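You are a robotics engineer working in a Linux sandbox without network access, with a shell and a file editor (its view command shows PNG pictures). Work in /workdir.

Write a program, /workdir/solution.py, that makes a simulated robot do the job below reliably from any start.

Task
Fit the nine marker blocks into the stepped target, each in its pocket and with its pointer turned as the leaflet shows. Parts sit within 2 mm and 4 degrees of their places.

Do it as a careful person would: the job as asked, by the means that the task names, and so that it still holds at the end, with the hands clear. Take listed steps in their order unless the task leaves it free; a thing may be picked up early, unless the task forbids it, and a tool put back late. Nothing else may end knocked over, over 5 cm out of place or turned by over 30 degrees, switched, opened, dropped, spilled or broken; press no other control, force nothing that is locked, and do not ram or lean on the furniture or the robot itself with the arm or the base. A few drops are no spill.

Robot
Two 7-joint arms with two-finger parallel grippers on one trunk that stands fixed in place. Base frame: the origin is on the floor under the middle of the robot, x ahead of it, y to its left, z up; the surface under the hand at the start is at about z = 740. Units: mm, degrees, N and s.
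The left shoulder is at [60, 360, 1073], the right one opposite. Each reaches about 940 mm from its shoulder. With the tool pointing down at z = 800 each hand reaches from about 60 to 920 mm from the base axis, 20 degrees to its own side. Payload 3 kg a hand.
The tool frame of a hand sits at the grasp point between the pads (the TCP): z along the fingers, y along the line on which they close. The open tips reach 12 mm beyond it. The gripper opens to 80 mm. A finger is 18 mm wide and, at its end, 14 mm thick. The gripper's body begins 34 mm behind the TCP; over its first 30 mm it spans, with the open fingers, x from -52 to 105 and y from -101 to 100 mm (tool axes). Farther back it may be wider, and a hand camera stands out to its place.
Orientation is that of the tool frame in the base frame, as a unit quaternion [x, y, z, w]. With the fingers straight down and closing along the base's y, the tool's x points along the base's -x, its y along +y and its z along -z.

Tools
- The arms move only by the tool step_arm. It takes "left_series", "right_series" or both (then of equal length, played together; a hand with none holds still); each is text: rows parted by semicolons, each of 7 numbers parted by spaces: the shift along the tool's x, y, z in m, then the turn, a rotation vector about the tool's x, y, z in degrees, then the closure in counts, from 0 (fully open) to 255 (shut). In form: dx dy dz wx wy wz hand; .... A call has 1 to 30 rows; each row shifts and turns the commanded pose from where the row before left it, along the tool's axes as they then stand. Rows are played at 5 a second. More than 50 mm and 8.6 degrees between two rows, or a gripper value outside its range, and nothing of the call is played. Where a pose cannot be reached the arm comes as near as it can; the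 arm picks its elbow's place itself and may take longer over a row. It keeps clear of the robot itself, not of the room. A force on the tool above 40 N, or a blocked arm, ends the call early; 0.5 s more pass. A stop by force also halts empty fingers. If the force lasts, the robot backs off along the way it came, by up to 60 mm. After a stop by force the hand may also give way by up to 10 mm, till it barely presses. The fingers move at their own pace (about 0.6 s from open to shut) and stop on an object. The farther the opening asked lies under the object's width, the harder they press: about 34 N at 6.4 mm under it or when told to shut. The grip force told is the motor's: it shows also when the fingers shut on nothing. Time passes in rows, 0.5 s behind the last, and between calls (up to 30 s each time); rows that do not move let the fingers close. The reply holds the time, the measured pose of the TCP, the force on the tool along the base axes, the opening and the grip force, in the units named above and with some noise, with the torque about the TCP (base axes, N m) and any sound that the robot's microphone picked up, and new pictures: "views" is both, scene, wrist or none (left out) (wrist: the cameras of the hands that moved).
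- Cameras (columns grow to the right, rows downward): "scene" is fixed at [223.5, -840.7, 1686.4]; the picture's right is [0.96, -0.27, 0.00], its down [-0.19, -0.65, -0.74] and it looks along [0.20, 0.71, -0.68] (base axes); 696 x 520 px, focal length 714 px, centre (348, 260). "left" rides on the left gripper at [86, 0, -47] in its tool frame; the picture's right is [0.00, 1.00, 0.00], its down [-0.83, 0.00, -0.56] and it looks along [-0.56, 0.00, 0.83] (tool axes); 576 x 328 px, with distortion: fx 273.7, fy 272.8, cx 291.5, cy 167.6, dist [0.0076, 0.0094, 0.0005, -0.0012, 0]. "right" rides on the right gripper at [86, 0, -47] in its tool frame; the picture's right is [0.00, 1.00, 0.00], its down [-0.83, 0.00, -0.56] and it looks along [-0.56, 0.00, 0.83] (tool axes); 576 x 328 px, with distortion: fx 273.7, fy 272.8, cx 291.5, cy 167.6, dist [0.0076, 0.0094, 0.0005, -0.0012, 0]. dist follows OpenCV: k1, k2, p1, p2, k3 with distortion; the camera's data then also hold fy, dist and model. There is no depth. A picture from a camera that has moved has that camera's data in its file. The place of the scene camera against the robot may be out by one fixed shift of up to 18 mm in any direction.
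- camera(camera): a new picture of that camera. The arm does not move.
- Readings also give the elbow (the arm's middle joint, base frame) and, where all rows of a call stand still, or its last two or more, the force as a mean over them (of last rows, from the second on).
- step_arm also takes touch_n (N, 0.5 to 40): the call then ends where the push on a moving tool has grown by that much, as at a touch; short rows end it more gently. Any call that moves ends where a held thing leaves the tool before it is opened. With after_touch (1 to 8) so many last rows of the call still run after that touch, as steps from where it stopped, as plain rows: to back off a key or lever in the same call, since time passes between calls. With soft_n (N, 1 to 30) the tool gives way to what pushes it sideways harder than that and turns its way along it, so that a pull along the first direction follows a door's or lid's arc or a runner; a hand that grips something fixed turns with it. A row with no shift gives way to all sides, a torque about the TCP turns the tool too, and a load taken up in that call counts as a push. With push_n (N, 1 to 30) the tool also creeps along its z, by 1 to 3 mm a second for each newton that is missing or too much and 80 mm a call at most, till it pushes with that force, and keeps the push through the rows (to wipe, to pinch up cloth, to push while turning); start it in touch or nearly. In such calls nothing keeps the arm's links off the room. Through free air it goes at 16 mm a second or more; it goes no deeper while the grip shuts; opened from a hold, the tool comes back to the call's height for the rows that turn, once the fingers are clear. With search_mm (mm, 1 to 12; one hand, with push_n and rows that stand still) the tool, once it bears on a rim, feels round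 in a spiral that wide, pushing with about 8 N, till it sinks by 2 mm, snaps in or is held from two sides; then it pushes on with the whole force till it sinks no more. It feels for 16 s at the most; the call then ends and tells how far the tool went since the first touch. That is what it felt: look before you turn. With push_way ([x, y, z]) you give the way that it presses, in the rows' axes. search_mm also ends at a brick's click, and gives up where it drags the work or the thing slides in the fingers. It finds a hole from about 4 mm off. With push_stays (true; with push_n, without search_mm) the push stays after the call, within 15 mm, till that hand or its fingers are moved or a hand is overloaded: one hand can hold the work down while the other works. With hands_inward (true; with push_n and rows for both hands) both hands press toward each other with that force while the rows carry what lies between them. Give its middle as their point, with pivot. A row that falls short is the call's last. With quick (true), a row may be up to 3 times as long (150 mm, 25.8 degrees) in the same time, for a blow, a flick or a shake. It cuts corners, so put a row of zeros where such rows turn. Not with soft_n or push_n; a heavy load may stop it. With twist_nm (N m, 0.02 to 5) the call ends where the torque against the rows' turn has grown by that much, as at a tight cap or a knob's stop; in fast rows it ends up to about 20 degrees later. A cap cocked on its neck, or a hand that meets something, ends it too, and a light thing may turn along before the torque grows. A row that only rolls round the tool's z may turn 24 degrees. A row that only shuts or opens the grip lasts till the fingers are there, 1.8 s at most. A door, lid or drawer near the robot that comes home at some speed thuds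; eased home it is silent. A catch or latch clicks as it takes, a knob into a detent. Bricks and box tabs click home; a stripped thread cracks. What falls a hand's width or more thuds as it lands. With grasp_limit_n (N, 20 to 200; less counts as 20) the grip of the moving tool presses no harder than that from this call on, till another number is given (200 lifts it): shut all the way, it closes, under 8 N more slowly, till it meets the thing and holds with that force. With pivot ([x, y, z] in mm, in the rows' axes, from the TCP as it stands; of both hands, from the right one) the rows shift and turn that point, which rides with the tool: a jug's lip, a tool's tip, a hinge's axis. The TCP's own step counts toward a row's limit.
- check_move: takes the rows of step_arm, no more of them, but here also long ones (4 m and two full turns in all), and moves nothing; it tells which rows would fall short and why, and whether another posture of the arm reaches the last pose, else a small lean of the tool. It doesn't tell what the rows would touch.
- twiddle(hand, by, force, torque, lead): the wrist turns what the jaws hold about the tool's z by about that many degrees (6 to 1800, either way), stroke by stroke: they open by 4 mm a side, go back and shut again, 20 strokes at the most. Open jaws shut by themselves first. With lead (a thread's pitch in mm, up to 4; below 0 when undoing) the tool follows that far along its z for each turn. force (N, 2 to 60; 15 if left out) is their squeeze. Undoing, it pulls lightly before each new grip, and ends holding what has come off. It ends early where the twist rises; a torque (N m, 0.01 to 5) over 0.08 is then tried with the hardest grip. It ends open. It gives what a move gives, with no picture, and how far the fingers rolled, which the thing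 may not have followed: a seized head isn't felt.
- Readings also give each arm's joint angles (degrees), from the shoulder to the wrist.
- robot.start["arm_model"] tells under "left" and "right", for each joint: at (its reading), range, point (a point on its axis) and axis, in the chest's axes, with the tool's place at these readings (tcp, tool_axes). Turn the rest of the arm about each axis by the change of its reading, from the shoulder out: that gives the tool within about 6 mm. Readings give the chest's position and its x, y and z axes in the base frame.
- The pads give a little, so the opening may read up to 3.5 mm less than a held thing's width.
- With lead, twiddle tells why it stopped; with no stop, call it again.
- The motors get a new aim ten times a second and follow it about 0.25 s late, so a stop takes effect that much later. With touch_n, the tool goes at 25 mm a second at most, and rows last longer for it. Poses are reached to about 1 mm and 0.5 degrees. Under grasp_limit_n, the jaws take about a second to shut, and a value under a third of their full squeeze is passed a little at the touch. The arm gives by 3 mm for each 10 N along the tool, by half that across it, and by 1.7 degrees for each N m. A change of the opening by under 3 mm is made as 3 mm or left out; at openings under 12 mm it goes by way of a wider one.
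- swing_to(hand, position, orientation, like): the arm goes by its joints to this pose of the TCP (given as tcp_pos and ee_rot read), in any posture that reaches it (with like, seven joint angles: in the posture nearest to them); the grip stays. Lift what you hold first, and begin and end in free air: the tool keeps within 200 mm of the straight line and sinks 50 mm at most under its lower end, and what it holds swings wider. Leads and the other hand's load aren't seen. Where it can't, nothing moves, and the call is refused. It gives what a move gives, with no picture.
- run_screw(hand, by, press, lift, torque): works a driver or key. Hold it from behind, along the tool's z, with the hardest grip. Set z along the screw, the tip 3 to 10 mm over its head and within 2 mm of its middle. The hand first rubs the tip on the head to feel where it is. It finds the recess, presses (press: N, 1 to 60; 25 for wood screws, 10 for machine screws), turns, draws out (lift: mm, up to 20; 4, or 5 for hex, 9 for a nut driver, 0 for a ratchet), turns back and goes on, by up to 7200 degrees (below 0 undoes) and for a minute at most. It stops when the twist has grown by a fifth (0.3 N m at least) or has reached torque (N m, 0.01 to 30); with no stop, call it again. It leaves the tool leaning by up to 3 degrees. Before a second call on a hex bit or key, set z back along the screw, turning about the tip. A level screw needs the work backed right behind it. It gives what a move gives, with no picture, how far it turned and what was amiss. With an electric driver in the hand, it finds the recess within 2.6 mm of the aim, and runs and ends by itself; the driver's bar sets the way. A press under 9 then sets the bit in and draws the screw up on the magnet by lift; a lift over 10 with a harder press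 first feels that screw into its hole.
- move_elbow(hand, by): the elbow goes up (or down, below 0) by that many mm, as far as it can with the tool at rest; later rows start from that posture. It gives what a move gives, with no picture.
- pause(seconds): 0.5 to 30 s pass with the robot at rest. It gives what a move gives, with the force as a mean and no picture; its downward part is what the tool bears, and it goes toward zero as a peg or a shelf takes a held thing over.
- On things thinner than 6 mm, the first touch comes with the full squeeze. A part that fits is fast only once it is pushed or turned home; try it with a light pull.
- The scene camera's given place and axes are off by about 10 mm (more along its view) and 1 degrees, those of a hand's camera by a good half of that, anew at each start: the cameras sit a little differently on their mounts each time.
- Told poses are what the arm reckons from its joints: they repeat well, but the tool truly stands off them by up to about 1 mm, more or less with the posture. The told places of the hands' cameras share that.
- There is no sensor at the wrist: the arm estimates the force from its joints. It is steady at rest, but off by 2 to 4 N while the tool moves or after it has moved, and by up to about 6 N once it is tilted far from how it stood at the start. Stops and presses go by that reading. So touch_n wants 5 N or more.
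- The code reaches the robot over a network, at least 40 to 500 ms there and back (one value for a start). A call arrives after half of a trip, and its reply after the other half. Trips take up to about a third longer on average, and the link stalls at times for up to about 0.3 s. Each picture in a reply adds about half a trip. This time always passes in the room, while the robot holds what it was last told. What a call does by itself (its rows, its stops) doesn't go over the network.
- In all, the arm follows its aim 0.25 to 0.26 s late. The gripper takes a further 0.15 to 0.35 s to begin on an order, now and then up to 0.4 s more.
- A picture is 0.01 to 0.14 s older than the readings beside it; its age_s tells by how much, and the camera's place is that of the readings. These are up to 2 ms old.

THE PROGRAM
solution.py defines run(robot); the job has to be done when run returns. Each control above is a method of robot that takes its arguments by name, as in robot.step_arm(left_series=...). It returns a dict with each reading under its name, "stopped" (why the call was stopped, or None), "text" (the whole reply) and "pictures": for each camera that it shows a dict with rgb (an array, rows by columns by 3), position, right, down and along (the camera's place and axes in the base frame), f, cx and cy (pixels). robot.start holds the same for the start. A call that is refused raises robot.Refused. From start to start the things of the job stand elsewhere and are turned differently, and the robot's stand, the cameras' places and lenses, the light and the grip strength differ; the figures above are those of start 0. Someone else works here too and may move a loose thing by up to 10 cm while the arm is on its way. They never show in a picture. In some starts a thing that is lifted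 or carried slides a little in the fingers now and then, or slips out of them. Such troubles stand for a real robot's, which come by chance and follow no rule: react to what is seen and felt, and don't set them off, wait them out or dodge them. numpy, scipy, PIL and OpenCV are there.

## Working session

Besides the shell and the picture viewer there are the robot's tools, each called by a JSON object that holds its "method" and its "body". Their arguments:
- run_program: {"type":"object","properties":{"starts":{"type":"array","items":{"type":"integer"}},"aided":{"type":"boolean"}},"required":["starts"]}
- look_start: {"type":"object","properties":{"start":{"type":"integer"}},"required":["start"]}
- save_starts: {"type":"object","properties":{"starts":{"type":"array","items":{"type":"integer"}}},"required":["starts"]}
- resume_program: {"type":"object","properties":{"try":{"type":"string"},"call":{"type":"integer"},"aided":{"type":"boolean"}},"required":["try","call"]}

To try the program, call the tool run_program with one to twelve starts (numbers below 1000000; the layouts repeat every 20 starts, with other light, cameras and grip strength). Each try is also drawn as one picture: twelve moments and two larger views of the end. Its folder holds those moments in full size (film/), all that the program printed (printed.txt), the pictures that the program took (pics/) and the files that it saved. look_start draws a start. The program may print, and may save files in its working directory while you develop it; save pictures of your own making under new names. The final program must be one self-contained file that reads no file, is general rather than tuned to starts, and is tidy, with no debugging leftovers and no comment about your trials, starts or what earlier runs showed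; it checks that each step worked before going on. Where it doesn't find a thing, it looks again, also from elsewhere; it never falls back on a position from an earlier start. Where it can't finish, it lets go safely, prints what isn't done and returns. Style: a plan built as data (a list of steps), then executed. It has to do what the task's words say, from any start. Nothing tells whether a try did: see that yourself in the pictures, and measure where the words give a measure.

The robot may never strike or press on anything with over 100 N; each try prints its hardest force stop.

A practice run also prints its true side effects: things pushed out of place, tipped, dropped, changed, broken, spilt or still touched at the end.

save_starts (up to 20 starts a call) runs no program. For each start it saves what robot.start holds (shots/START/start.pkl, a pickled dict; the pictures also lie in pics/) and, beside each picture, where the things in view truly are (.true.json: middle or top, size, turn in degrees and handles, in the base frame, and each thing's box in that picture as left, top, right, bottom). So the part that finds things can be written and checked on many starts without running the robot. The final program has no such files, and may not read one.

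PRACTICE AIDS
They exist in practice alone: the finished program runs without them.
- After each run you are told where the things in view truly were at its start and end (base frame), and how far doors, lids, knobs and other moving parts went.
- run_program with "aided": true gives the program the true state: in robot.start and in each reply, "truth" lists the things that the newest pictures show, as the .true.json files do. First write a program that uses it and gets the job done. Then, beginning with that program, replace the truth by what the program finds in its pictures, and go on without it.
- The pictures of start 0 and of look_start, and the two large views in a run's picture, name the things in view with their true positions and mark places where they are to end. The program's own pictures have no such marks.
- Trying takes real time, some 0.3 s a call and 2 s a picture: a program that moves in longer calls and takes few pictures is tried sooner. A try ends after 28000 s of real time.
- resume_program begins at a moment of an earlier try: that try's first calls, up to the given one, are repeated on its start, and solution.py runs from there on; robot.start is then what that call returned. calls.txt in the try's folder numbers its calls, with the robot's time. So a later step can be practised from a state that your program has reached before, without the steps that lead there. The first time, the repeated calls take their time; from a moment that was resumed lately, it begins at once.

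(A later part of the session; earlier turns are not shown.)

```bash
cd /workdir; ls -la . src dev runs; cat src/1_basics.py
```

```text
.:
total 44
drwxr-xr-x  9 agent agent 4096 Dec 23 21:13 .
drwxr-xr-x 22 root  root  4096 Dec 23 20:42 ..
drwxr-xr-x  2 agent agent 4096 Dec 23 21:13 dev
drwxr-xr-x  2 agent agent 4096 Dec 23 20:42 pics
drwxr-xr-x 25 agent agent 4096 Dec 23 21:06 runs
drwxr-xr-x 22 agent agent 4096 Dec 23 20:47 shots
-rw-r--r--  1 agent agent 2435 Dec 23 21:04 solution.py
drwxr-xr-x  2 agent agent 4096 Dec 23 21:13 src
drwxr-xr-x  3 agent agent 4096 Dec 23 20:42 start0
drwxr-xr-x  2 agent agent 4096 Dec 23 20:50 view

dev:
total 44
drwxr-xr-x 2 agent agent 4096 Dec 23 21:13 .
drwxr-xr-x 9 agent agent 4096 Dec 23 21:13 ..
-rw-r--r-- 1 agent agent 1197 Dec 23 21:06 cam.py
-rw-r--r-- 1 agent agent 1885 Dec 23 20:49 exlib.py
-rw-r--r-- 1 agent agent 1439 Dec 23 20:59 geom.pkl
-rw-r--r-- 1 agent agent 5350 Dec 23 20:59 geom.py
-rw-r--r-- 1 agent agent  480 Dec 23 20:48 montage.py
-rw-r--r-- 1 agent agent 1840 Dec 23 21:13 off.py
-rw-r--r-- 1 agent agent  912 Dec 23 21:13 t1.py
-rw-r--r-- 1 agent agent  912 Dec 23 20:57 tex.py

runs:
total 100
drwxr-xr-x 25 agent agent 4096 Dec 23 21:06 .
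drwxr-xr-x  9 agent agent 4096 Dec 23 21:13 ..
drwxr-xr-x  3 agent agent 4096 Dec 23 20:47 002_start1
drwxr-xr-x  4 agent agent 4096 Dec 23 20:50 003_start0
drwxr-xr-x  4 agent agent 4096 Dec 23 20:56 004_start0
drwxr-xr-x  4 agent agent 4096 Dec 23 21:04 005_start0
drwxr-xr-x  4 agent agent 4096 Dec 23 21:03 005_start1
drwxr-xr-x  4 agent agent 4096 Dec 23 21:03 005_start2
drwxr-xr-x  4 agent agent 4096 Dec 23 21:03 005_start3
drwxr-xr-x  4 agent agent 4096 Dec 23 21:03 005_start4
drwxr-xr-x  4 agent agent 4096 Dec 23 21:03 005_start5
drwxr-xr-x  4 agent agent 4096 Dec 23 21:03 005_start6
drwxr-xr-x  4 agent agent 4096 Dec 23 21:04 005_start7
drwxr-xr-x  4 agent agent 4096 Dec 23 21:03 005_start8
drwxr-xr-x  4 agent agent 4096 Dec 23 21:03 005_start9
drwxr-xr-x  4 agent agent 4096 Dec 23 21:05 006_start10
drwxr-xr-x  4 agent agent 4096 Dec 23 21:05 006_start11
drwxr-xr-x  4 agent agent 4096 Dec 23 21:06 006_start12
drwxr-xr-x  4 agent agent 4096 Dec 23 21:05 006_start13
drwxr-xr-x  4 agent agent 4096 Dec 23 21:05 006_start14
drwxr-xr-x  4 agent agent 4096 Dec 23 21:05 006_start15
drwxr-xr-x  4 agent agent 4096 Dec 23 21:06 006_start16
drwxr-xr-x  4 agent agent 4096 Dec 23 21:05 006_start17
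drwxr-xr-x  4 agent agent 4096 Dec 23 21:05 006_start18
drwxr-xr-x  4 agent agent 4096 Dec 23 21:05 006_start19

src:
total 36
drwxr-xr-x 2 agent agent  4096 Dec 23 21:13 .
drwxr-xr-x 9 agent agent  4096 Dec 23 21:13 ..
-rw-r--r-- 1 agent agent  7092 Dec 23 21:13 1_basics.py
-rw-r--r-- 1 agent agent 17956 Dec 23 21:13 2_vision.py
"""Fit the nine marker blocks into the stepped target, as its leaflet shows.

Lengths are in mm, angles in degrees; a pose is a 4 x 4 matrix.
  Target frame:  on the bench under the middle pocket, x up the steps, y to the left.
  Block frame:   in the middle of the printed face, x along the pointer, z out of that face.
  Leaflet frame: on the bench in the middle of the leaflet's front foot, x to its back.
"""
from collections import namedtuple
from functools import lru_cache
from itertools import product

import cv2
import numpy as np
from scipy.ndimage import map_coordinates, maximum_filter
from scipy.optimize import least_squares
from scipy.spatial.transform import Rotation

# ---------------------------------------------------------------------------------------------
# The kit
# ---------------------------------------------------------------------------------------------

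BACK, MIDDLE, FRONT = 1, 0, -1
LEFT, CENTRE, RIGHT = 1, 0, -1
AWAY, LEFTWARD, NEARWARD, RIGHTWARD = 0, 90, 180, -90

Slot = namedtuple("Slot", "row column pointer")

# The leaflet's view from above, in the order of its steps.
LEAFLET = {
    "teal": Slot(BACK, RIGHT, LEFTWARD),
    "red": Slot(BACK, CENTRE, RIGHTWARD),
    "pink": Slot(BACK, LEFT, AWAY),
    "brown": Slot(MIDDLE, RIGHT, LEFTWARD),
    "blue": Slot(MIDDLE, CENTRE, NEARWARD),
    "yellow": Slot(MIDDLE, LEFT, RIGHTWARD),
    "purple": Slot(FRONT, RIGHT, NEARWARD),
    "orange": Slot(FRONT, CENTRE, AWAY),
    "green": Slot(FRONT, LEFT, LEFTWARD),
}

WHITE, BLACK = (225, 225, 222), (48, 48, 48)
Artwork = namedtuple("Artwork", "body pointer code")

# Each block's colour, its pointer's colour and its marker's cells, read with the pointer up.
ARTWORK = {
    "teal": Artwork((55, 160, 160), WHITE, "01110 01001 01110 10000 01001"),
    "red": Artwork((200, 58, 55), WHITE, "10000 01001 01001 10111 01001"),
    "pink": Artwork((230, 145, 175), BLACK, "01110 10111 01001 01001 10111"),
    "brown": Artwork((128, 80, 48), WHITE, "10111 10000 01001 01110 10000"),
    "blue": Artwork((58, 115, 205), WHITE, "01001 01110 10000 10000 10111"),
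    "yellow": Artwork((232, 208, 70), BLACK, "01001 10111 10000 01110 01001"),
    "purple": Artwork((112, 70, 170), WHITE, "10111 01001 01110 10000 10111"),
    "orange": Artwork((230, 125, 48), WHITE, "10000 10111 01110 10000 01001"),
    "green": Artwork((58, 150, 78), WHITE, "10000 10000 10111 01001 01110"),
}

BENCH_Z = 740.0
BLOCK_HALF, BLOCK_HEIGHT = 20.0, 24.0
MARKER_CELL, MARKER_X = 3.0, -5.0
POINTER_BASE, POINTER_TIP = 9.0, 18.3
ROW_PITCH, COLUMN_PITCH = 56.0, 70.0
STEP_HALF_WIDTH, MIDDLE_STEP, STEP_RISE = 98.0, 28.0, 16.0
RIM_HALF, RIM_HEIGHT = 24.7, 9.0
LEAFLET_HALF_WIDTH, LEAFLET_LENGTH, LEAFLET_DEPTH, LEAFLET_LEAN = 210.0, 297.0, 193.0, 27.0


# ---------------------------------------------------------------------------------------------
# Poses and boxes
# ---------------------------------------------------------------------------------------------

def pose_of(rotation, position):
    pose = np.eye(4)
    pose[:3, :3], pose[:3, 3] = rotation, position
    return pose


def step(x=0.0, y=0.0, z=0.0, rx=0.0, ry=0.0, rz=0.0):
    """The pose of a shift and a rotation vector."""
    return pose_of(cv2.Rodrigues(np.radians([float(rx), ry, rz]))[0], (x, y, z))


def step_between(start, end):
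    """The arguments of step() that lead from one pose to another, in the axes of the first."""
    change = np.linalg.inv(start) @ end
    return np.r_[change[:3, 3], Rotation.from_matrix(change[:3, :3]).as_rotvec(degrees=True)]


def gap(start, end):
    """Distance and angle between two poses."""
    change = step_between(start, end)
    return np.linalg.norm(change[:3]), np.linalg.norm(change[3:])


def is_near(start, end, distance, angle):
    far, turned = gap(start, end)
    return far <= distance and turned <= angle


def transform(pose, points):
    return points @ np.swapaxes(pose[..., :3, :3], -1, -2) + pose[..., None, :3, 3]


def heading(pose):
    return np.degrees(np.arctan2(pose[1, 0], pose[0, 0]))


def wrap(angle):
    return (angle + 180.0) % 360.0 - 180.0


def spread(limit, pitch):
    """Values that far apart from -limit to limit, with zero among them."""
    count = int(limit / pitch)
    return np.arange(-count, count + 1) * pitch


Box = namedtuple("Box", "pose half")


def box(frame, low, high):
    low, high = np.array(low, float), np.array(high, float)
    return Box(frame @ step(*(low + high) / 2), (high - low) / 2)


def in_box_axes(boxes, points):
    """The points as each box has them, and the boxes' half sizes in a shape to match."""
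    inverse = np.linalg.inv(np.array([b.pose for b in boxes]))
    return transform(inverse, points), np.array([b.half for b in boxes])[:, None]


def hidden(points, eye, boxes):
    """Which points have a box between them and the eye."""
    if not boxes:
        return np.zeros(len(points), bool)
    local, half = in_box_axes(boxes, np.vstack([points, eye]))
    start, ray = local[:, :-1], local[:, -1:] - local[:, :-1] + 1e-9
    first, second = (0.2 - half - start) / ray, (half - 0.2 - start) / ray
    enters, leaves = np.minimum(first, second).max(2), np.maximum(first, second).min(2)
    return ((leaves > np.maximum(enters, 0)) & (enters < 1)).any(0)


def distance_to(boxes, points):
    """The least distance from the points to the boxes; below zero where a point is inside."""
    least = np.inf
    for pose, half in boxes:
        beyond = np.abs((points - pose[:3, 3]) @ pose[:3, :3]) - half
        outside = np.sqrt((np.maximum(beyond, 0) ** 2).sum(1).min())
        least = min(least, outside if outside > 0 else beyond.max(1).min())
    return least


def floor_height(row):
    return MIDDLE_STEP + row * STEP_RISE


def seat(colour):
    """Where a block belongs, in the target's frame."""
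    row, column, pointer = LEAFLET[colour]
    return step(row * ROW_PITCH, column * COLUMN_PITCH, floor_height(row) + BLOCK_HEIGHT,
                rz=pointer)


def block_box(pose):
    return box(pose, (-BLOCK_HALF, -BLOCK_HALF, -BLOCK_HEIGHT), (BLOCK_HALF, BLOCK_HALF, 0))


def target_boxes(target):
    boxes = []
    for row in (FRONT, MIDDLE, BACK):
        floor = target @ step(row * ROW_PITCH, 0, floor_height(row))
        boxes.append(box(floor, (-ROW_PITCH / 2, -STEP_HALF_WIDTH, -floor_height(row)),
                         (ROW_PITCH / 2, STEP_HALF_WIDTH, 0)))
        boxes += [box(floor @ step(y=column * COLUMN_PITCH), (-RIM_HALF, -RIM_HALF, 0),
                      (RIM_HALF, RIM_HALF, RIM_HEIGHT)) for column in (LEFT, CENTRE, RIGHT)]
    return boxes


def leaflet_boxes(leaflet):
    half = LEAFLET_HALF_WIDTH
    return [box(leaflet @ step(ry=LEAFLET_LEAN), (0, -half, 0), (40, half, LEAFLET_LENGTH)),
            box(leaflet, (70, -half, 0), (LEAFLET_DEPTH, half, 130))]


def finger_boxes(tool, opening):
    """Generous outlines of the fingers, for leaving them out of a picture."""
    inner = opening / 2 - 1
    return [box(tool, (-12, inner, -50), (13, inner + 24, 15)),
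            box(tool, (-12, -inner - 24, -50), (13, -inner, 15))]
```

```bash
cd /workdir; cat src/2_vision.py; cat dev/off.py dev/t1.py dev/exlib.py dev/cam.py
```

```text
# ---------------------------------------------------------------------------------------------
# Pictures, and fitting a model's edges to them
# ---------------------------------------------------------------------------------------------

class View:
    """A hand camera's picture. It shares the hand's calibration, also one that comes later."""

    def __init__(self, hand, picture):
        self.hand, self.tool, self.opening = hand, hand.pose, hand.opening
        self.raw = np.asarray(picture["rgb"])
        self.focal = np.array([picture["f"], picture.get("fy", picture["f"])])
        self.centre = np.array([picture["cx"], picture["cy"]])
        self.lens = picture.get("dist", np.zeros(5))

    @property
    def camera(self):
        return self.tool @ self.hand.mount

    @property
    def eye(self):
        return self.camera[:3, 3]

    def rgb(self):
        return self.raw.astype(np.float32) * self.hand.white_gain

    def brightness(self):
        return np.log(self.rgb().mean(2) + 20)

    def tint(self, colour):
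        """How much of a block's colour each pixel has: about 1 on its lit face, 0 on grey."""
        hue = np.float32(ARTWORK[colour].body) - np.float32(np.mean(ARTWORK[colour].body))
        return self.rgb() @ (hue / (hue @ hue))

    def project(self, points):
        local = transform(np.linalg.inv(self.camera), points)
        depth = np.maximum(local[..., 2], 1.0)
        x, y = np.clip(local[..., 0] / depth, -2, 2), np.clip(local[..., 1] / depth, -2, 2)
        k1, k2, p1, p2, k3 = self.lens
        r2 = x * x + y * y
        radial = 1 + r2 * (k1 + r2 * (k2 + r2 * k3))
        bent = np.stack([x * radial + 2 * p1 * x * y + p2 * (r2 + 2 * x * x),
                         y * radial + 2 * p2 * x * y + p1 * (r2 + 2 * y * y)], -1)
        return bent * self.focal + self.centre

    def frames(self, pixels, margin=3):
        size = np.array(self.raw.shape[1::-1])
        return ((pixels >= margin) & (pixels <= size - 1 - margin)).all(-1)

    def sees(self, points, boxes=()):
        boxes = [*boxes, *finger_boxes(self.tool, self.opening)]
        return self.frames(self.project(points)) & ~hidden(points, self.eye, boxes)

    def flatten(self, plane, size, pitch):
        """The picture laid onto a square of a plane (rows along x), and its cells' coordinates."""
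        cells = spread(size / 2, pitch)
        fine = (cells[:, None] + np.array([-0.25, 0.25]) * pitch).ravel()
        grid = np.stack(np.meshgrid(fine, fine, [0.0], indexing="ij"), -1)[:, :, 0]
        pixels = self.project(transform(plane, grid)).astype(np.float32)
        flat = cv2.remap(self.rgb(), pixels, None, cv2.INTER_LINEAR)
        return cv2.resize(flat, (len(cells),) * 2, interpolation=cv2.INTER_AREA), cells


def sample(image, pixels, order=1):
    return map_coordinates(image, [pixels[..., 1], pixels[..., 0]], order=order, mode="nearest")


# Points on a model's edges: where each is, which way its edge runs, which way the picture's
# value rises across it, and the number of the picture's layer in which it does so.
Edges = namedtuple("Edges", "at along rise layer")


def edges_of(lines, pitch):
    """Edge points along lines given as (start, end, rise, layer)."""
    points = []
    for start, end, rise, layer in lines:
        start, run = np.array(start, float), np.subtract(end, start)
        count = max(1, round(np.linalg.norm(run) / pitch))
        points += [(start + run * (i + 0.5) / count, run / np.linalg.norm(run), rise, layer)
                   for i in range(count)]
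    return Edges(*map(np.array, zip(*points)))


def in_sight(view, edges, pose, boxes):
    """The edge points that can be seen, together with a little of what lies round them."""
    across = np.cross(edges.along, edges.rise)
    across *= np.sign(across @ pose[:3, :3].T @ (view.eye - pose[:3, 3]))[:, None]
    keep = view.sees(transform(pose, edges.at), boxes)
    keep &= view.sees(transform(pose, edges.at - edges.rise + across), boxes)
    return Edges(*(part[keep] for part in edges))


def edge_pixels(view, edges, pose):
    """Each edge point's pixel, and the unit step across the edge toward its higher side."""
    pixels = view.project(transform(pose, edges.at))
    run = view.project(transform(pose, edges.at + 0.1 * edges.along)) - pixels
    rise = view.project(transform(pose, edges.at + 0.1 * edges.rise)) - pixels
    normals = np.c_[-run[:, 1], run[:, 0]] / np.linalg.norm(run, axis=1)[:, None]
    return pixels, normals * np.sign((normals * rise).sum(1))[:, None]


def read_layers(layers, edges, pixels, order=1):
    """Each edge point's own layer at its pixels; the first axis counts the points."""
    values = np.zeros(pixels.shape[:-1])
    for number, layer in enumerate(layers):
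        own = edges.layer == number
        values[own] = sample(layer, pixels[own], order)
    return values


def score_poses(view, layers, edges, poses, width, ceiling):
    """For each pose, the mean rise across the model's edges, taken over so many pixels."""
    layers = [cv2.GaussianBlur(layer, (0, 0), width / 2) for layer in layers]
    normals = edge_pixels(view, edges, poses[len(poses) // 2])[1][:, None] * width / 2
    scores = []
    for some in np.array_split(poses, len(poses) // 500 + 1):
        pixels = view.project(transform(some, edges.at)).swapaxes(0, 1)
        rise = (read_layers(layers, edges, pixels + normals)
                - read_layers(layers, edges, pixels - normals))
        scores.append((np.clip(rise, -ceiling, ceiling) * view.frames(pixels)).mean(0))
    return np.concatenate(scores)


def pose_grid(pose, about, **ranges):
    """A pose, changed in the axes of another by every combination of step()'s arguments."""
    relative = np.linalg.inv(about) @ pose
    changes = [step(**dict(zip(ranges, values))) for values in product(*ranges.values())]
    return about @ np.array(changes) @ relative


def match_edges(view, layers, edges, pose, reach):
    """For each edge point: the steepest rise within reach, its normal and a weight for it."""
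    pixels, normals = edge_pixels(view, edges, pose)
    offsets = spread(reach + 0.5, 0.25)
    profile = read_layers(layers, edges, pixels[:, None] + offsets[:, None] * normals[:, None], 3)
    slope, offsets = profile[:, 4:] - profile[:, :-4], offsets[2:-2]
    peak = (slope * np.exp(-0.5 * (offsets / reach) ** 2)).argmax(1)
    inner = np.clip(peak, 1, len(offsets) - 2)
    before, top, after = (slope[np.arange(len(peak)), inner + i] for i in (-1, 0, 1))
    vertex = np.clip(0.5 * (before - after) / np.minimum(before - 2 * top + after, -1e-9), -2, 2)
    weight = np.clip((top - 0.012) / 0.04, 0, 1) * (peak == inner)
    return pixels + (offsets[inner] + 0.25 * vertex)[:, None] * normals, normals, weight


Fit = namedtuple("Fit", "pose support points")


def fit_edges(view, layers, edges_at, pose, expected, about, doubt, reaches):
    """Bring a model's edges onto those of the picture, starting from a pose.

    The result may depart from the expected pose by about `doubt` (step()'s six arguments, in
    the axes of `about`). Its support is the share of the edge points that found their edge.
    """
    layers = [cv2.GaussianBlur(layer, (0, 0), 0.6) for layer in layers]
    relative = np.linalg.inv(about) @ expected
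    change = step_between(about, pose @ np.linalg.inv(relative))
    for reach in reaches:
        edges = edges_at(pose)
        if len(edges.at) < 12:
            return Fit(pose, 0.0, len(edges.at))
        found, normals, weight = match_edges(view, layers, edges, pose, reach)

        def misses(values):
            pixels = view.project(transform(about @ step(*values) @ relative, edges.at))
            return ((pixels - found) * normals).sum(1)

        for _ in range(4):
            miss = misses(change)
            slopes = np.stack([misses(change + nudge) - miss for nudge in np.eye(6) * 0.01], 1) * 100
            trust = 2 * weight / (1 + (miss / (0.25 * reach)) ** 2)
            pull = 1 / np.square(doubt)
            change = change - np.linalg.solve((slopes.T * trust) @ slopes + np.diag(pull),
                                              (slopes.T * trust) @ miss + pull * change)
        pose = about @ step(*change) @ relative
    return Fit(pose, np.mean((weight > 0.2) & (np.abs(misses(change)) < 0.8)), len(edges.at))


# ---------------------------------------------------------------------------------------------
# Finding the target and the leaflet
# ---------------------------------------------------------------------------------------------

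SIDEWAYS = [np.array(way, float) for way in ((1, 0, 0), (0, 1, 0), (-1, 0, 0), (0, -1, 0))]
UP = np.array([0.0, 0.0, 1.0])


@lru_cache(None)
def target_edges():
    """The outer top edges of the rims and the front edges of the steps."""
    lines = []
    for row in (FRONT, MIDDLE, BACK):
        floor = np.array([row * ROW_PITCH, 0, floor_height(row)])
        brink, span = floor - (ROW_PITCH / 2, 0, 0), np.array([0, STEP_HALF_WIDTH - 3, 0])
        lines.append((brink - span, brink + span, SIDEWAYS[0], 0))
        for column, out in product((LEFT, CENTRE, RIGHT), SIDEWAYS):
            middle = floor + (0, column * COLUMN_PITCH, RIM_HEIGHT) + RIM_HALF * out
            span = (RIM_HALF - 3) * np.cross(UP, out)
            lines.append((middle - span, middle + span, -out, 0))
    return edges_of(lines, 4.0)


def spot_target(view):
    """The target's rough pose, as a pale rectangle on the dark mat, and how well that matches."""
    pitch = 4.0
    plane = step(view.eye[0] + 120, view.eye[1], BENCH_Z + MIDDLE_STEP)
    flat, cells = view.flatten(plane, 800, pitch)
    pale = np.log(flat.min(2) + 20)
    pale[flat.max(2) == 0] = np.median(pale[flat.max(2) > 0])
    patch = np.stack(np.meshgrid(*[spread(140, pitch)] * 2, indexing="ij"), -1)
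    best = (-1.0, None)
    for turn in spread(40, 4):
        local = np.abs(patch @ step(rz=turn)[:2, :2])
        beyond = (local - (1.5 * ROW_PITCH + 2, STEP_HALF_WIDTH)).max(2)
        match = cv2.matchTemplate(pale, np.float32(beyond < 0), cv2.TM_CCOEFF_NORMED,
                                  mask=np.float32(beyond < 28))
        match[~(np.abs(match) <= 1)] = -1
        i, j = np.add(np.unravel_index(match.argmax(), match.shape), len(patch) // 2)
        if match.max() > best[0]:
            best = (match.max(), plane @ step(cells[i], cells[j], -MIDDLE_STEP, rz=turn))
    return best


def fit_target(view, guess, boxes, rough=False):
    """The target's pose by its edges. A rough guess may be some 25 mm out, else a few."""
    def edges_at(pose):
        return in_sight(view, target_edges(), pose, target_boxes(pose) + boxes)

    layers = [view.brightness()]
    if not rough:
        return fit_edges(view, layers, edges_at, guess, guess, view.tool,
                         (2, 2, 2, 0.4, 0.4, 0.4), (6, 4, 2.5, 2))
    edges = Edges(*(part[::4] for part in edges_at(guess)))
    if len(edges.at) < 12:
        return Fit(guess, 0.0, 0)
    pose = guess
    for span, pitch, turn, width in ((28, 3.5, 6, 6), (3, 1, 2, 3)):
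        poses = pose_grid(pose, pose, x=spread(span, pitch), y=spread(span, pitch),
                          z=spread(span / 2 + 2, 2 * pitch), rz=spread(turn, turn / 2))
        pose = poses[score_poses(view, layers, edges, poses, width, 0.2).argmax()]
    return fit_edges(view, layers, edges_at, pose, pose, pose, (9, 9, 9, 2, 2, 3), (5, 4, 3, 2, 2))


@lru_cache(None)
def leaflet_edges():
    """The leaflet's foot and the lower ends of its sides: white card against the dark mat."""
    slope = step(ry=LEAFLET_LEAN)[:3, 2]
    corner = np.array([0, LEAFLET_HALF_WIDTH, 0])
    lines = [(-corner, corner, slope, 0)]
    for sign in (1, -1):
        lines += [(sign * corner, sign * corner + 60 * slope, -sign * SIDEWAYS[1], 0)] * 2
    return edges_of(lines, 14.0)


def find_leaflet(views, target, guess=None):
    """The leaflet's pose behind the target, or near a guess; None if it does not stand out."""
    stages = [(7, 1, 12, 2, 2, 0.5, 3)]
    if guess is None:
        stages.insert(0, (120, 6, 180, 12, 36, 3, 10))
    else:
        stages.insert(0, (110, 5, 110, 10, 30, 2.5, 10))
    pose = target @ step(x=190) if guess is None else guess
    for x, x_pitch, y, y_pitch, turn, turn_pitch, width in stages:
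        poses = pose_grid(pose, pose, x=spread(x, x_pitch), y=spread(y, y_pitch),
                          rz=spread(turn, turn_pitch))
        scores = [score_poses(view, [np.log(view.rgb().min(2) + 20)], leaflet_edges(), poses,
                              width, 0.4) for view in views]
        pose = poses[np.sum(scores, 0).argmax()]
    return pose, np.max(scores, 1)


# ---------------------------------------------------------------------------------------------
# Finding the blocks
# ---------------------------------------------------------------------------------------------

MATCH_PITCH, MATCH_TURNS = 1.5, np.arange(0.0, 360.0, 5.0)
MATCH_CELLS = spread(BLOCK_HALF, MATCH_PITCH)
MATCH_RADIUS = np.hypot(*np.meshgrid(MATCH_CELLS, MATCH_CELLS))
MATCH_DISC = MATCH_RADIUS < BLOCK_HALF - 1


def marker_cells(colour):
    """The marker with its black border and a white ring, 1 for white; rows run against x."""
    code = [[int(bit) for bit in word] for word in ARTWORK[colour].code.split()]
    return np.pad(np.pad(code, 1), 1, constant_values=1)


def paint(colour, x, y):
    """The colours of a block's printed face at these points."""
    art = ARTWORK[colour]
    row, column = 4.5 - (x - MARKER_X) / MARKER_CELL, 4.5 - y / MARKER_CELL
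    on_marker = (np.abs(row - 4.5) < 4) & (np.abs(column - 4.5) < 4)
    white = marker_cells(colour)[row[on_marker].astype(int), column[on_marker].astype(int)]
    face = np.full((*x.shape, 3), art.body, np.float32)
    face[(x > POINTER_BASE) & (np.abs(y) < POINTER_TIP - x)] = art.pointer
    face[on_marker] = np.where(white[:, None], WHITE, BLACK)
    return face


def normalise(patches):
    """Patches (..., points, 3) as unit vectors, each channel less its mean."""
    flat = (patches - patches.mean(-2, keepdims=True)).reshape(*patches.shape[:-2], -1)
    return flat / (np.linalg.norm(flat, axis=-1, keepdims=True) + 1e-6)


@lru_cache(None)
def face_patterns():
    """Every block's face in every turn, slightly blurred: (blocks x turns, values)."""
    fine = (MATCH_CELLS[:, None] + np.array([-1, 0, 1]) * MATCH_PITCH / 3).ravel()
    grid = np.stack(np.meshgrid(fine, fine, indexing="ij"), -1)
    faces = []
    for colour, turn in product(ARTWORK, MATCH_TURNS):
        face = paint(colour, *np.moveaxis(grid @ step(rz=turn)[:2, :2], -1, 0))
        faces.append(cv2.GaussianBlur(face, (0, 0), 2.2)[1::3, 1::3][MATCH_DISC])
    return normalise(np.array(faces))


Sighting = namedtuple("Sighting", "colour pose match")


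def spot_blocks(view, plane, size):
    """The printed faces that lie in a square of a plane, the best matches first."""
    flat, cells = view.flatten(plane, size + 60, MATCH_PITCH)
    vivid = (flat.max(2) - flat.min(2)) / (flat.max(2) + 20)
    ring, core = np.float32((MATCH_RADIUS > 14) & MATCH_DISC), np.float32(MATCH_RADIUS < 7)
    likely = cv2.filter2D(vivid, -1, ring / ring.sum() - core / core.sum())
    half, play = len(MATCH_CELLS) // 2, 6
    peaks = (likely == maximum_filter(likely, 11)) & (likely > 0.06)
    places = [place for place in np.argwhere(peaks)
              if half + play <= place.min() and place.max() < len(cells) - half - play]
    windows = np.lib.stride_tricks.sliding_window_view(flat, MATCH_DISC.shape, (0, 1))
    sightings = []
    for i, j in sorted(places, key=lambda place: -likely[tuple(place)])[:50]:
        near = windows[i - half - play:i - half + play + 1, j - half - play:j - half + play + 1]
        match = normalise(near[..., MATCH_DISC].swapaxes(-1, -2)) @ face_patterns().T
        di, dj, pattern = np.unravel_index(match.argmax(), match.shape)
        number, turn = divmod(pattern, len(MATCH_TURNS))
        pose = plane @ step(cells[i + di - play], cells[j + dj - play], rz=MATCH_TURNS[turn])
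        sightings.append(Sighting(list(ARTWORK)[number], pose, match.max()))
    return sorted(sightings, key=lambda sighting: -sighting.match)


@lru_cache(None)
def print_lines(colour):
    """The borders between the marker's black and white cells."""
    cells, lines = marker_cells(colour), []
    for (row, column), white in np.ndenumerate(cells[1:-1, 1:-1]):
        middle = np.array([MARKER_X + (3 - row) * MARKER_CELL, (3 - column) * MARKER_CELL, 0])
        for out in SIDEWAYS:
            if not white and cells[row + 1 - int(out[0]), column + 1 - int(out[1])]:
                border, span = middle + out * MARKER_CELL / 2, np.cross(UP, out)
                lines.append((border - span, border + span, out, 0))
    return lines


def block_edges(view, colour, pose):
    """A block's outline against what is behind it and, if that faces the camera, its print."""
    half = np.array([BLOCK_HALF, BLOCK_HALF, BLOCK_HEIGHT / 2])
    centre = np.array([0, 0, -BLOCK_HEIGHT / 2])
    eye = transform(np.linalg.inv(pose), view.eye[None])[0] - centre
    faces = [*SIDEWAYS, UP, -UP]
    facing = [(eye - half * out) @ out / np.linalg.norm(eye - half * out) for out in faces]
    lines = list(print_lines(colour)) if facing[4] > 0.35 else []
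    for (shown, toward), (other, away) in product(zip(faces, facing), repeat=2):
        if toward > 0.15 and away < 0 and shown @ other == 0:
            middle, span = centre + half * (shown + other), (half - 2) * np.cross(shown, other)
            lines.append((middle - span, middle + span, -other, 1))
    return edges_of(lines, 2.0)


def fit_block(view, colour, pose, expected, about, doubt, reaches, boxes=()):
    def edges_at(pose):
        return in_sight(view, block_edges(view, colour, pose), pose, boxes)

    layers = [view.brightness(), view.tint(colour)]
    return fit_edges(view, layers, edges_at, pose, expected, about, doubt, reaches)

import sys,glob,pickle,json,time; sys.path.insert(0,'/workdir/dev')
for f in sorted(glob.glob('/workdir/src/[12]_*.py')): exec(compile(open(f).read(),f,'exec'))
from cam import overview, camR
np.set_printoptions(precision=2,suppress=True,linewidth=170)
ORDER=['green','orange','purple','yellow','blue','brown','pink','red','teal']
class H:
    def __init__(s):
        a=np.radians(34.21); s.mount=pose_of(np.array([[0,1,0],[-np.cos(a),0,-np.sin(a)],[-np.sin(a),0,np.cos(a)]]).T,(86,0,-47)); s.white_gain=np.ones(3,np.float32)
def mkview(hand,side,reading,pic):
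    hand.pose=pose_of(Rotation.from_quat(reading[side+'_ee_rot']).as_matrix(),reading[side+'_tcp_pos']); hand.opening=reading[side+'_grip_width']
    return View(hand,pic)
def true_blocks(s):
    th=[t for t in json.load(open(f'/workdir/shots/{s}/pics/000_scene.true.json'))['things'] if t['name']=='marker block']
    assert len(th)==9
    return {c:step(t['centre'][0],t['centre'][1],764,rz=t['yaw']+90) for c,t in zip(ORDER,th)}
def true_things(s):
    th={}
    for c in('scene','left','right'):
        for t in json.load(open(f'/workdir/shots/{s}/pics/000_{c}.true.json'))['things']: th.setdefault(t['name'],t)
    for _,r in overview(s):
        for t in r['truth']: th.setdefault(t['name'],t)
    return th
def true_target(s):
    c=true_things(s)['pocket camera']['centre']; return step(c[0]-535+514,round((c[1]-397)/50)*50+55,740)
def true_leaflet(s):
    t=true_things(s).get('leaflet')
    return None if t is None else step(*t['centre'][:2],740,rz=t['yaw']+90)@step(-96.5)
def overlay(view,items,scale=2):
    im=cv2.resize(view.raw[:,:,::-1],None,fx=scale,fy=scale,interpolation=cv2.INTER_CUBIC)
    for pts,col in items:
        for u in view.project(pts): cv2.circle(im,tuple((((u+.5)*scale-.5)*16).astype(int)),18,col,-1,cv2.LINE_AA,4)
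    return im[::-1,::-1]
exec(open('/workdir/dev/off.py').read())
for s in range(20):
    t0=time.time(); TB=true_blocks(s); TT=true_target(s); hs={'left':H(),'right':H()}
    V=[mkview(hs[h],h,r,r['pictures'][h]) for _,r in overview(s) for h in hs]
    T=[spot_target(v) for v in V]; b=max(T,key=lambda t:t[0])
    good={};bad=[]
    for v in V:
        for c,p,m in spot_blocks(v,step(v.eye[0]+100,v.eye[1],764),700):
            if is_near(p,TB[c],25,10): good[c]=max(good.get(c,0),m)
            else: bad.append((round(float(m),2),c,p[:2,3].round().tolist(),round(min(np.linalg.norm(p[:2,3]-q[:2,3]) for q in TB.values()))))
    t1=time.time(); lf,sc=find_leaflet(V[2:],b[1]); TL=true_leaflet(s)
    print(s,'T',np.array([t[0] for t in T]),step_between(TT,b[1])[[0,1,5]],'B',len(good),'%.2f'%min(good.values()),sorted(bad)[-1:],'L',None if TL is None else step_between(TL,lf)[[0,1,5]].round(),sc,'%.1f %.1f'%(t1-t0,time.time()-t1))
import numpy as np, pickle, os, time
from scipy.spatial.transform import Rotation as Rot
DOWN=np.diag([-1.,1,-1])
def Rz(a): return Rot.from_euler('z',a,degrees=True).as_matrix()
def Ry(a): return Rot.from_euler('y',a,degrees=True).as_matrix()
def tool(yaw=0,pitch=0):
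    # pitch>0: fingers lean forward (camera looks farther ahead)
    return Rz(yaw)@Ry(-pitch)@DOWN
class Ex:
    def __init__(s,robot):
        s.r=robot; s.last=robot.start; s.grip={'left':0,'right':0}; s.log=[]
    def pose(s,h):
        return np.array(s.last[h+'_tcp_pos'],float), Rot.from_quat(s.last[h+'_ee_rot']).as_matrix()
    def rows(s,p0,R0,p1,R1,g,step=40,ang=8):
        rv=Rot.from_matrix(R0.T@R1).as_rotvec(degrees=True)
        n=int(max(1,np.ceil(np.linalg.norm(p1-p0)/step),np.ceil(np.linalg.norm(rv)/ang)))
        out=[];R=R0
        for i in range(n):
            d=R.T@(p1-p0)/n/1000
            out.append(' '.join('%.6f'%v for v in [*d,*(rv/n)])+' %d'%g)
            R=R@Rot.from_rotvec(rv/n,degrees=True).as_matrix()
        return out
    def go(s,h,p,R,g=None,step=40,views=None,**kw):
        if g is not None: s.grip[h]=g
        p0,R0=s.pose(h); p=np.array(p,float)
        rows=s.rows(p0,R0,p,R,s.grip[h],step)
        for i in range(0,len(rows),30):
            a={h+'_series':';'.join(rows[i:i+30])}
            if views and i+30>=len(rows): a['views']=views
            s.last=s.r.step_arm(**a,**kw)
        p1,R1=s.pose(h)
        print('go',h,np.round(p,1),'err',np.round(p1-p,2),np.round(Rot.from_matrix(R1@R.T).as_rotvec(degrees=True),2),'t',s.last['time_s'],s.last['stopped'],s.last[h+'_force'],s.last[h+'_grip_width'],s.last[h+'_joint angles'])
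        return s.last
    def snap(s,h,tag=''):
        s.last=s.r.camera(camera=h) if True else None
        s.log.append((tag,h,s.last)); return s.last
    def save(s,name='log.pkl'):
        pickle.dump(s.log,open(name,'wb'))
import numpy as np, cv2, pickle
from scipy.spatial.transform import Rotation as Rot
def camR(p):
    R=np.stack([p['right'],p['down'],p['along']],1); u,_,v=np.linalg.svd(R); return u@v
def proj_cam(p,X):
    x=X[...,0]/X[...,2]; y=X[...,1]/X[...,2]
    if 'dist' in p:
        k1,k2,p1,p2,k3=p['dist']; r2=x*x+y*y; g=1+k1*r2+k2*r2*r2+k3*r2**3
        x,y=x*g+2*p1*x*y+p2*(r2+2*x*x), y*g+p1*(r2+2*y*y)+2*p2*x*y
    return np.stack([p['f']*x+p['cx'],p.get('fy',p['f'])*y+p['cy']],-1)
def proj(p,P): return proj_cam(p,(np.asarray(P,float)-p['position'])@camR(p))
def back(p,uv,z):
    K=np.array([[p['f'],0,p['cx']],[0,p.get('fy',p['f']),p['cy']],[0,0,1]])
    n=cv2.undistortPoints(np.array(uv,float).reshape(-1,1,2),K,p.get('dist',np.zeros(5))).reshape(-1,2)
    d=np.c_[n,np.ones(len(n))]@camR(p).T
    return p['position']+d*((z-p['position'][2])/d[:,2])[:,None]
def tri(obs):
    A=np.zeros((3,3));b=np.zeros(3)
    for p,uv in obs:
        d=back(p,[uv],0)[0]-p['position']; d/=np.linalg.norm(d); M=np.eye(3)-np.outer(d,d); A+=M; b+=M@p['position']
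    return np.linalg.solve(A,b)
def overview(s):
    return pickle.load(open(f'/workdir/runs/{"005" if s<10 else "006"}_start{s}/log.pkl','rb'))
```

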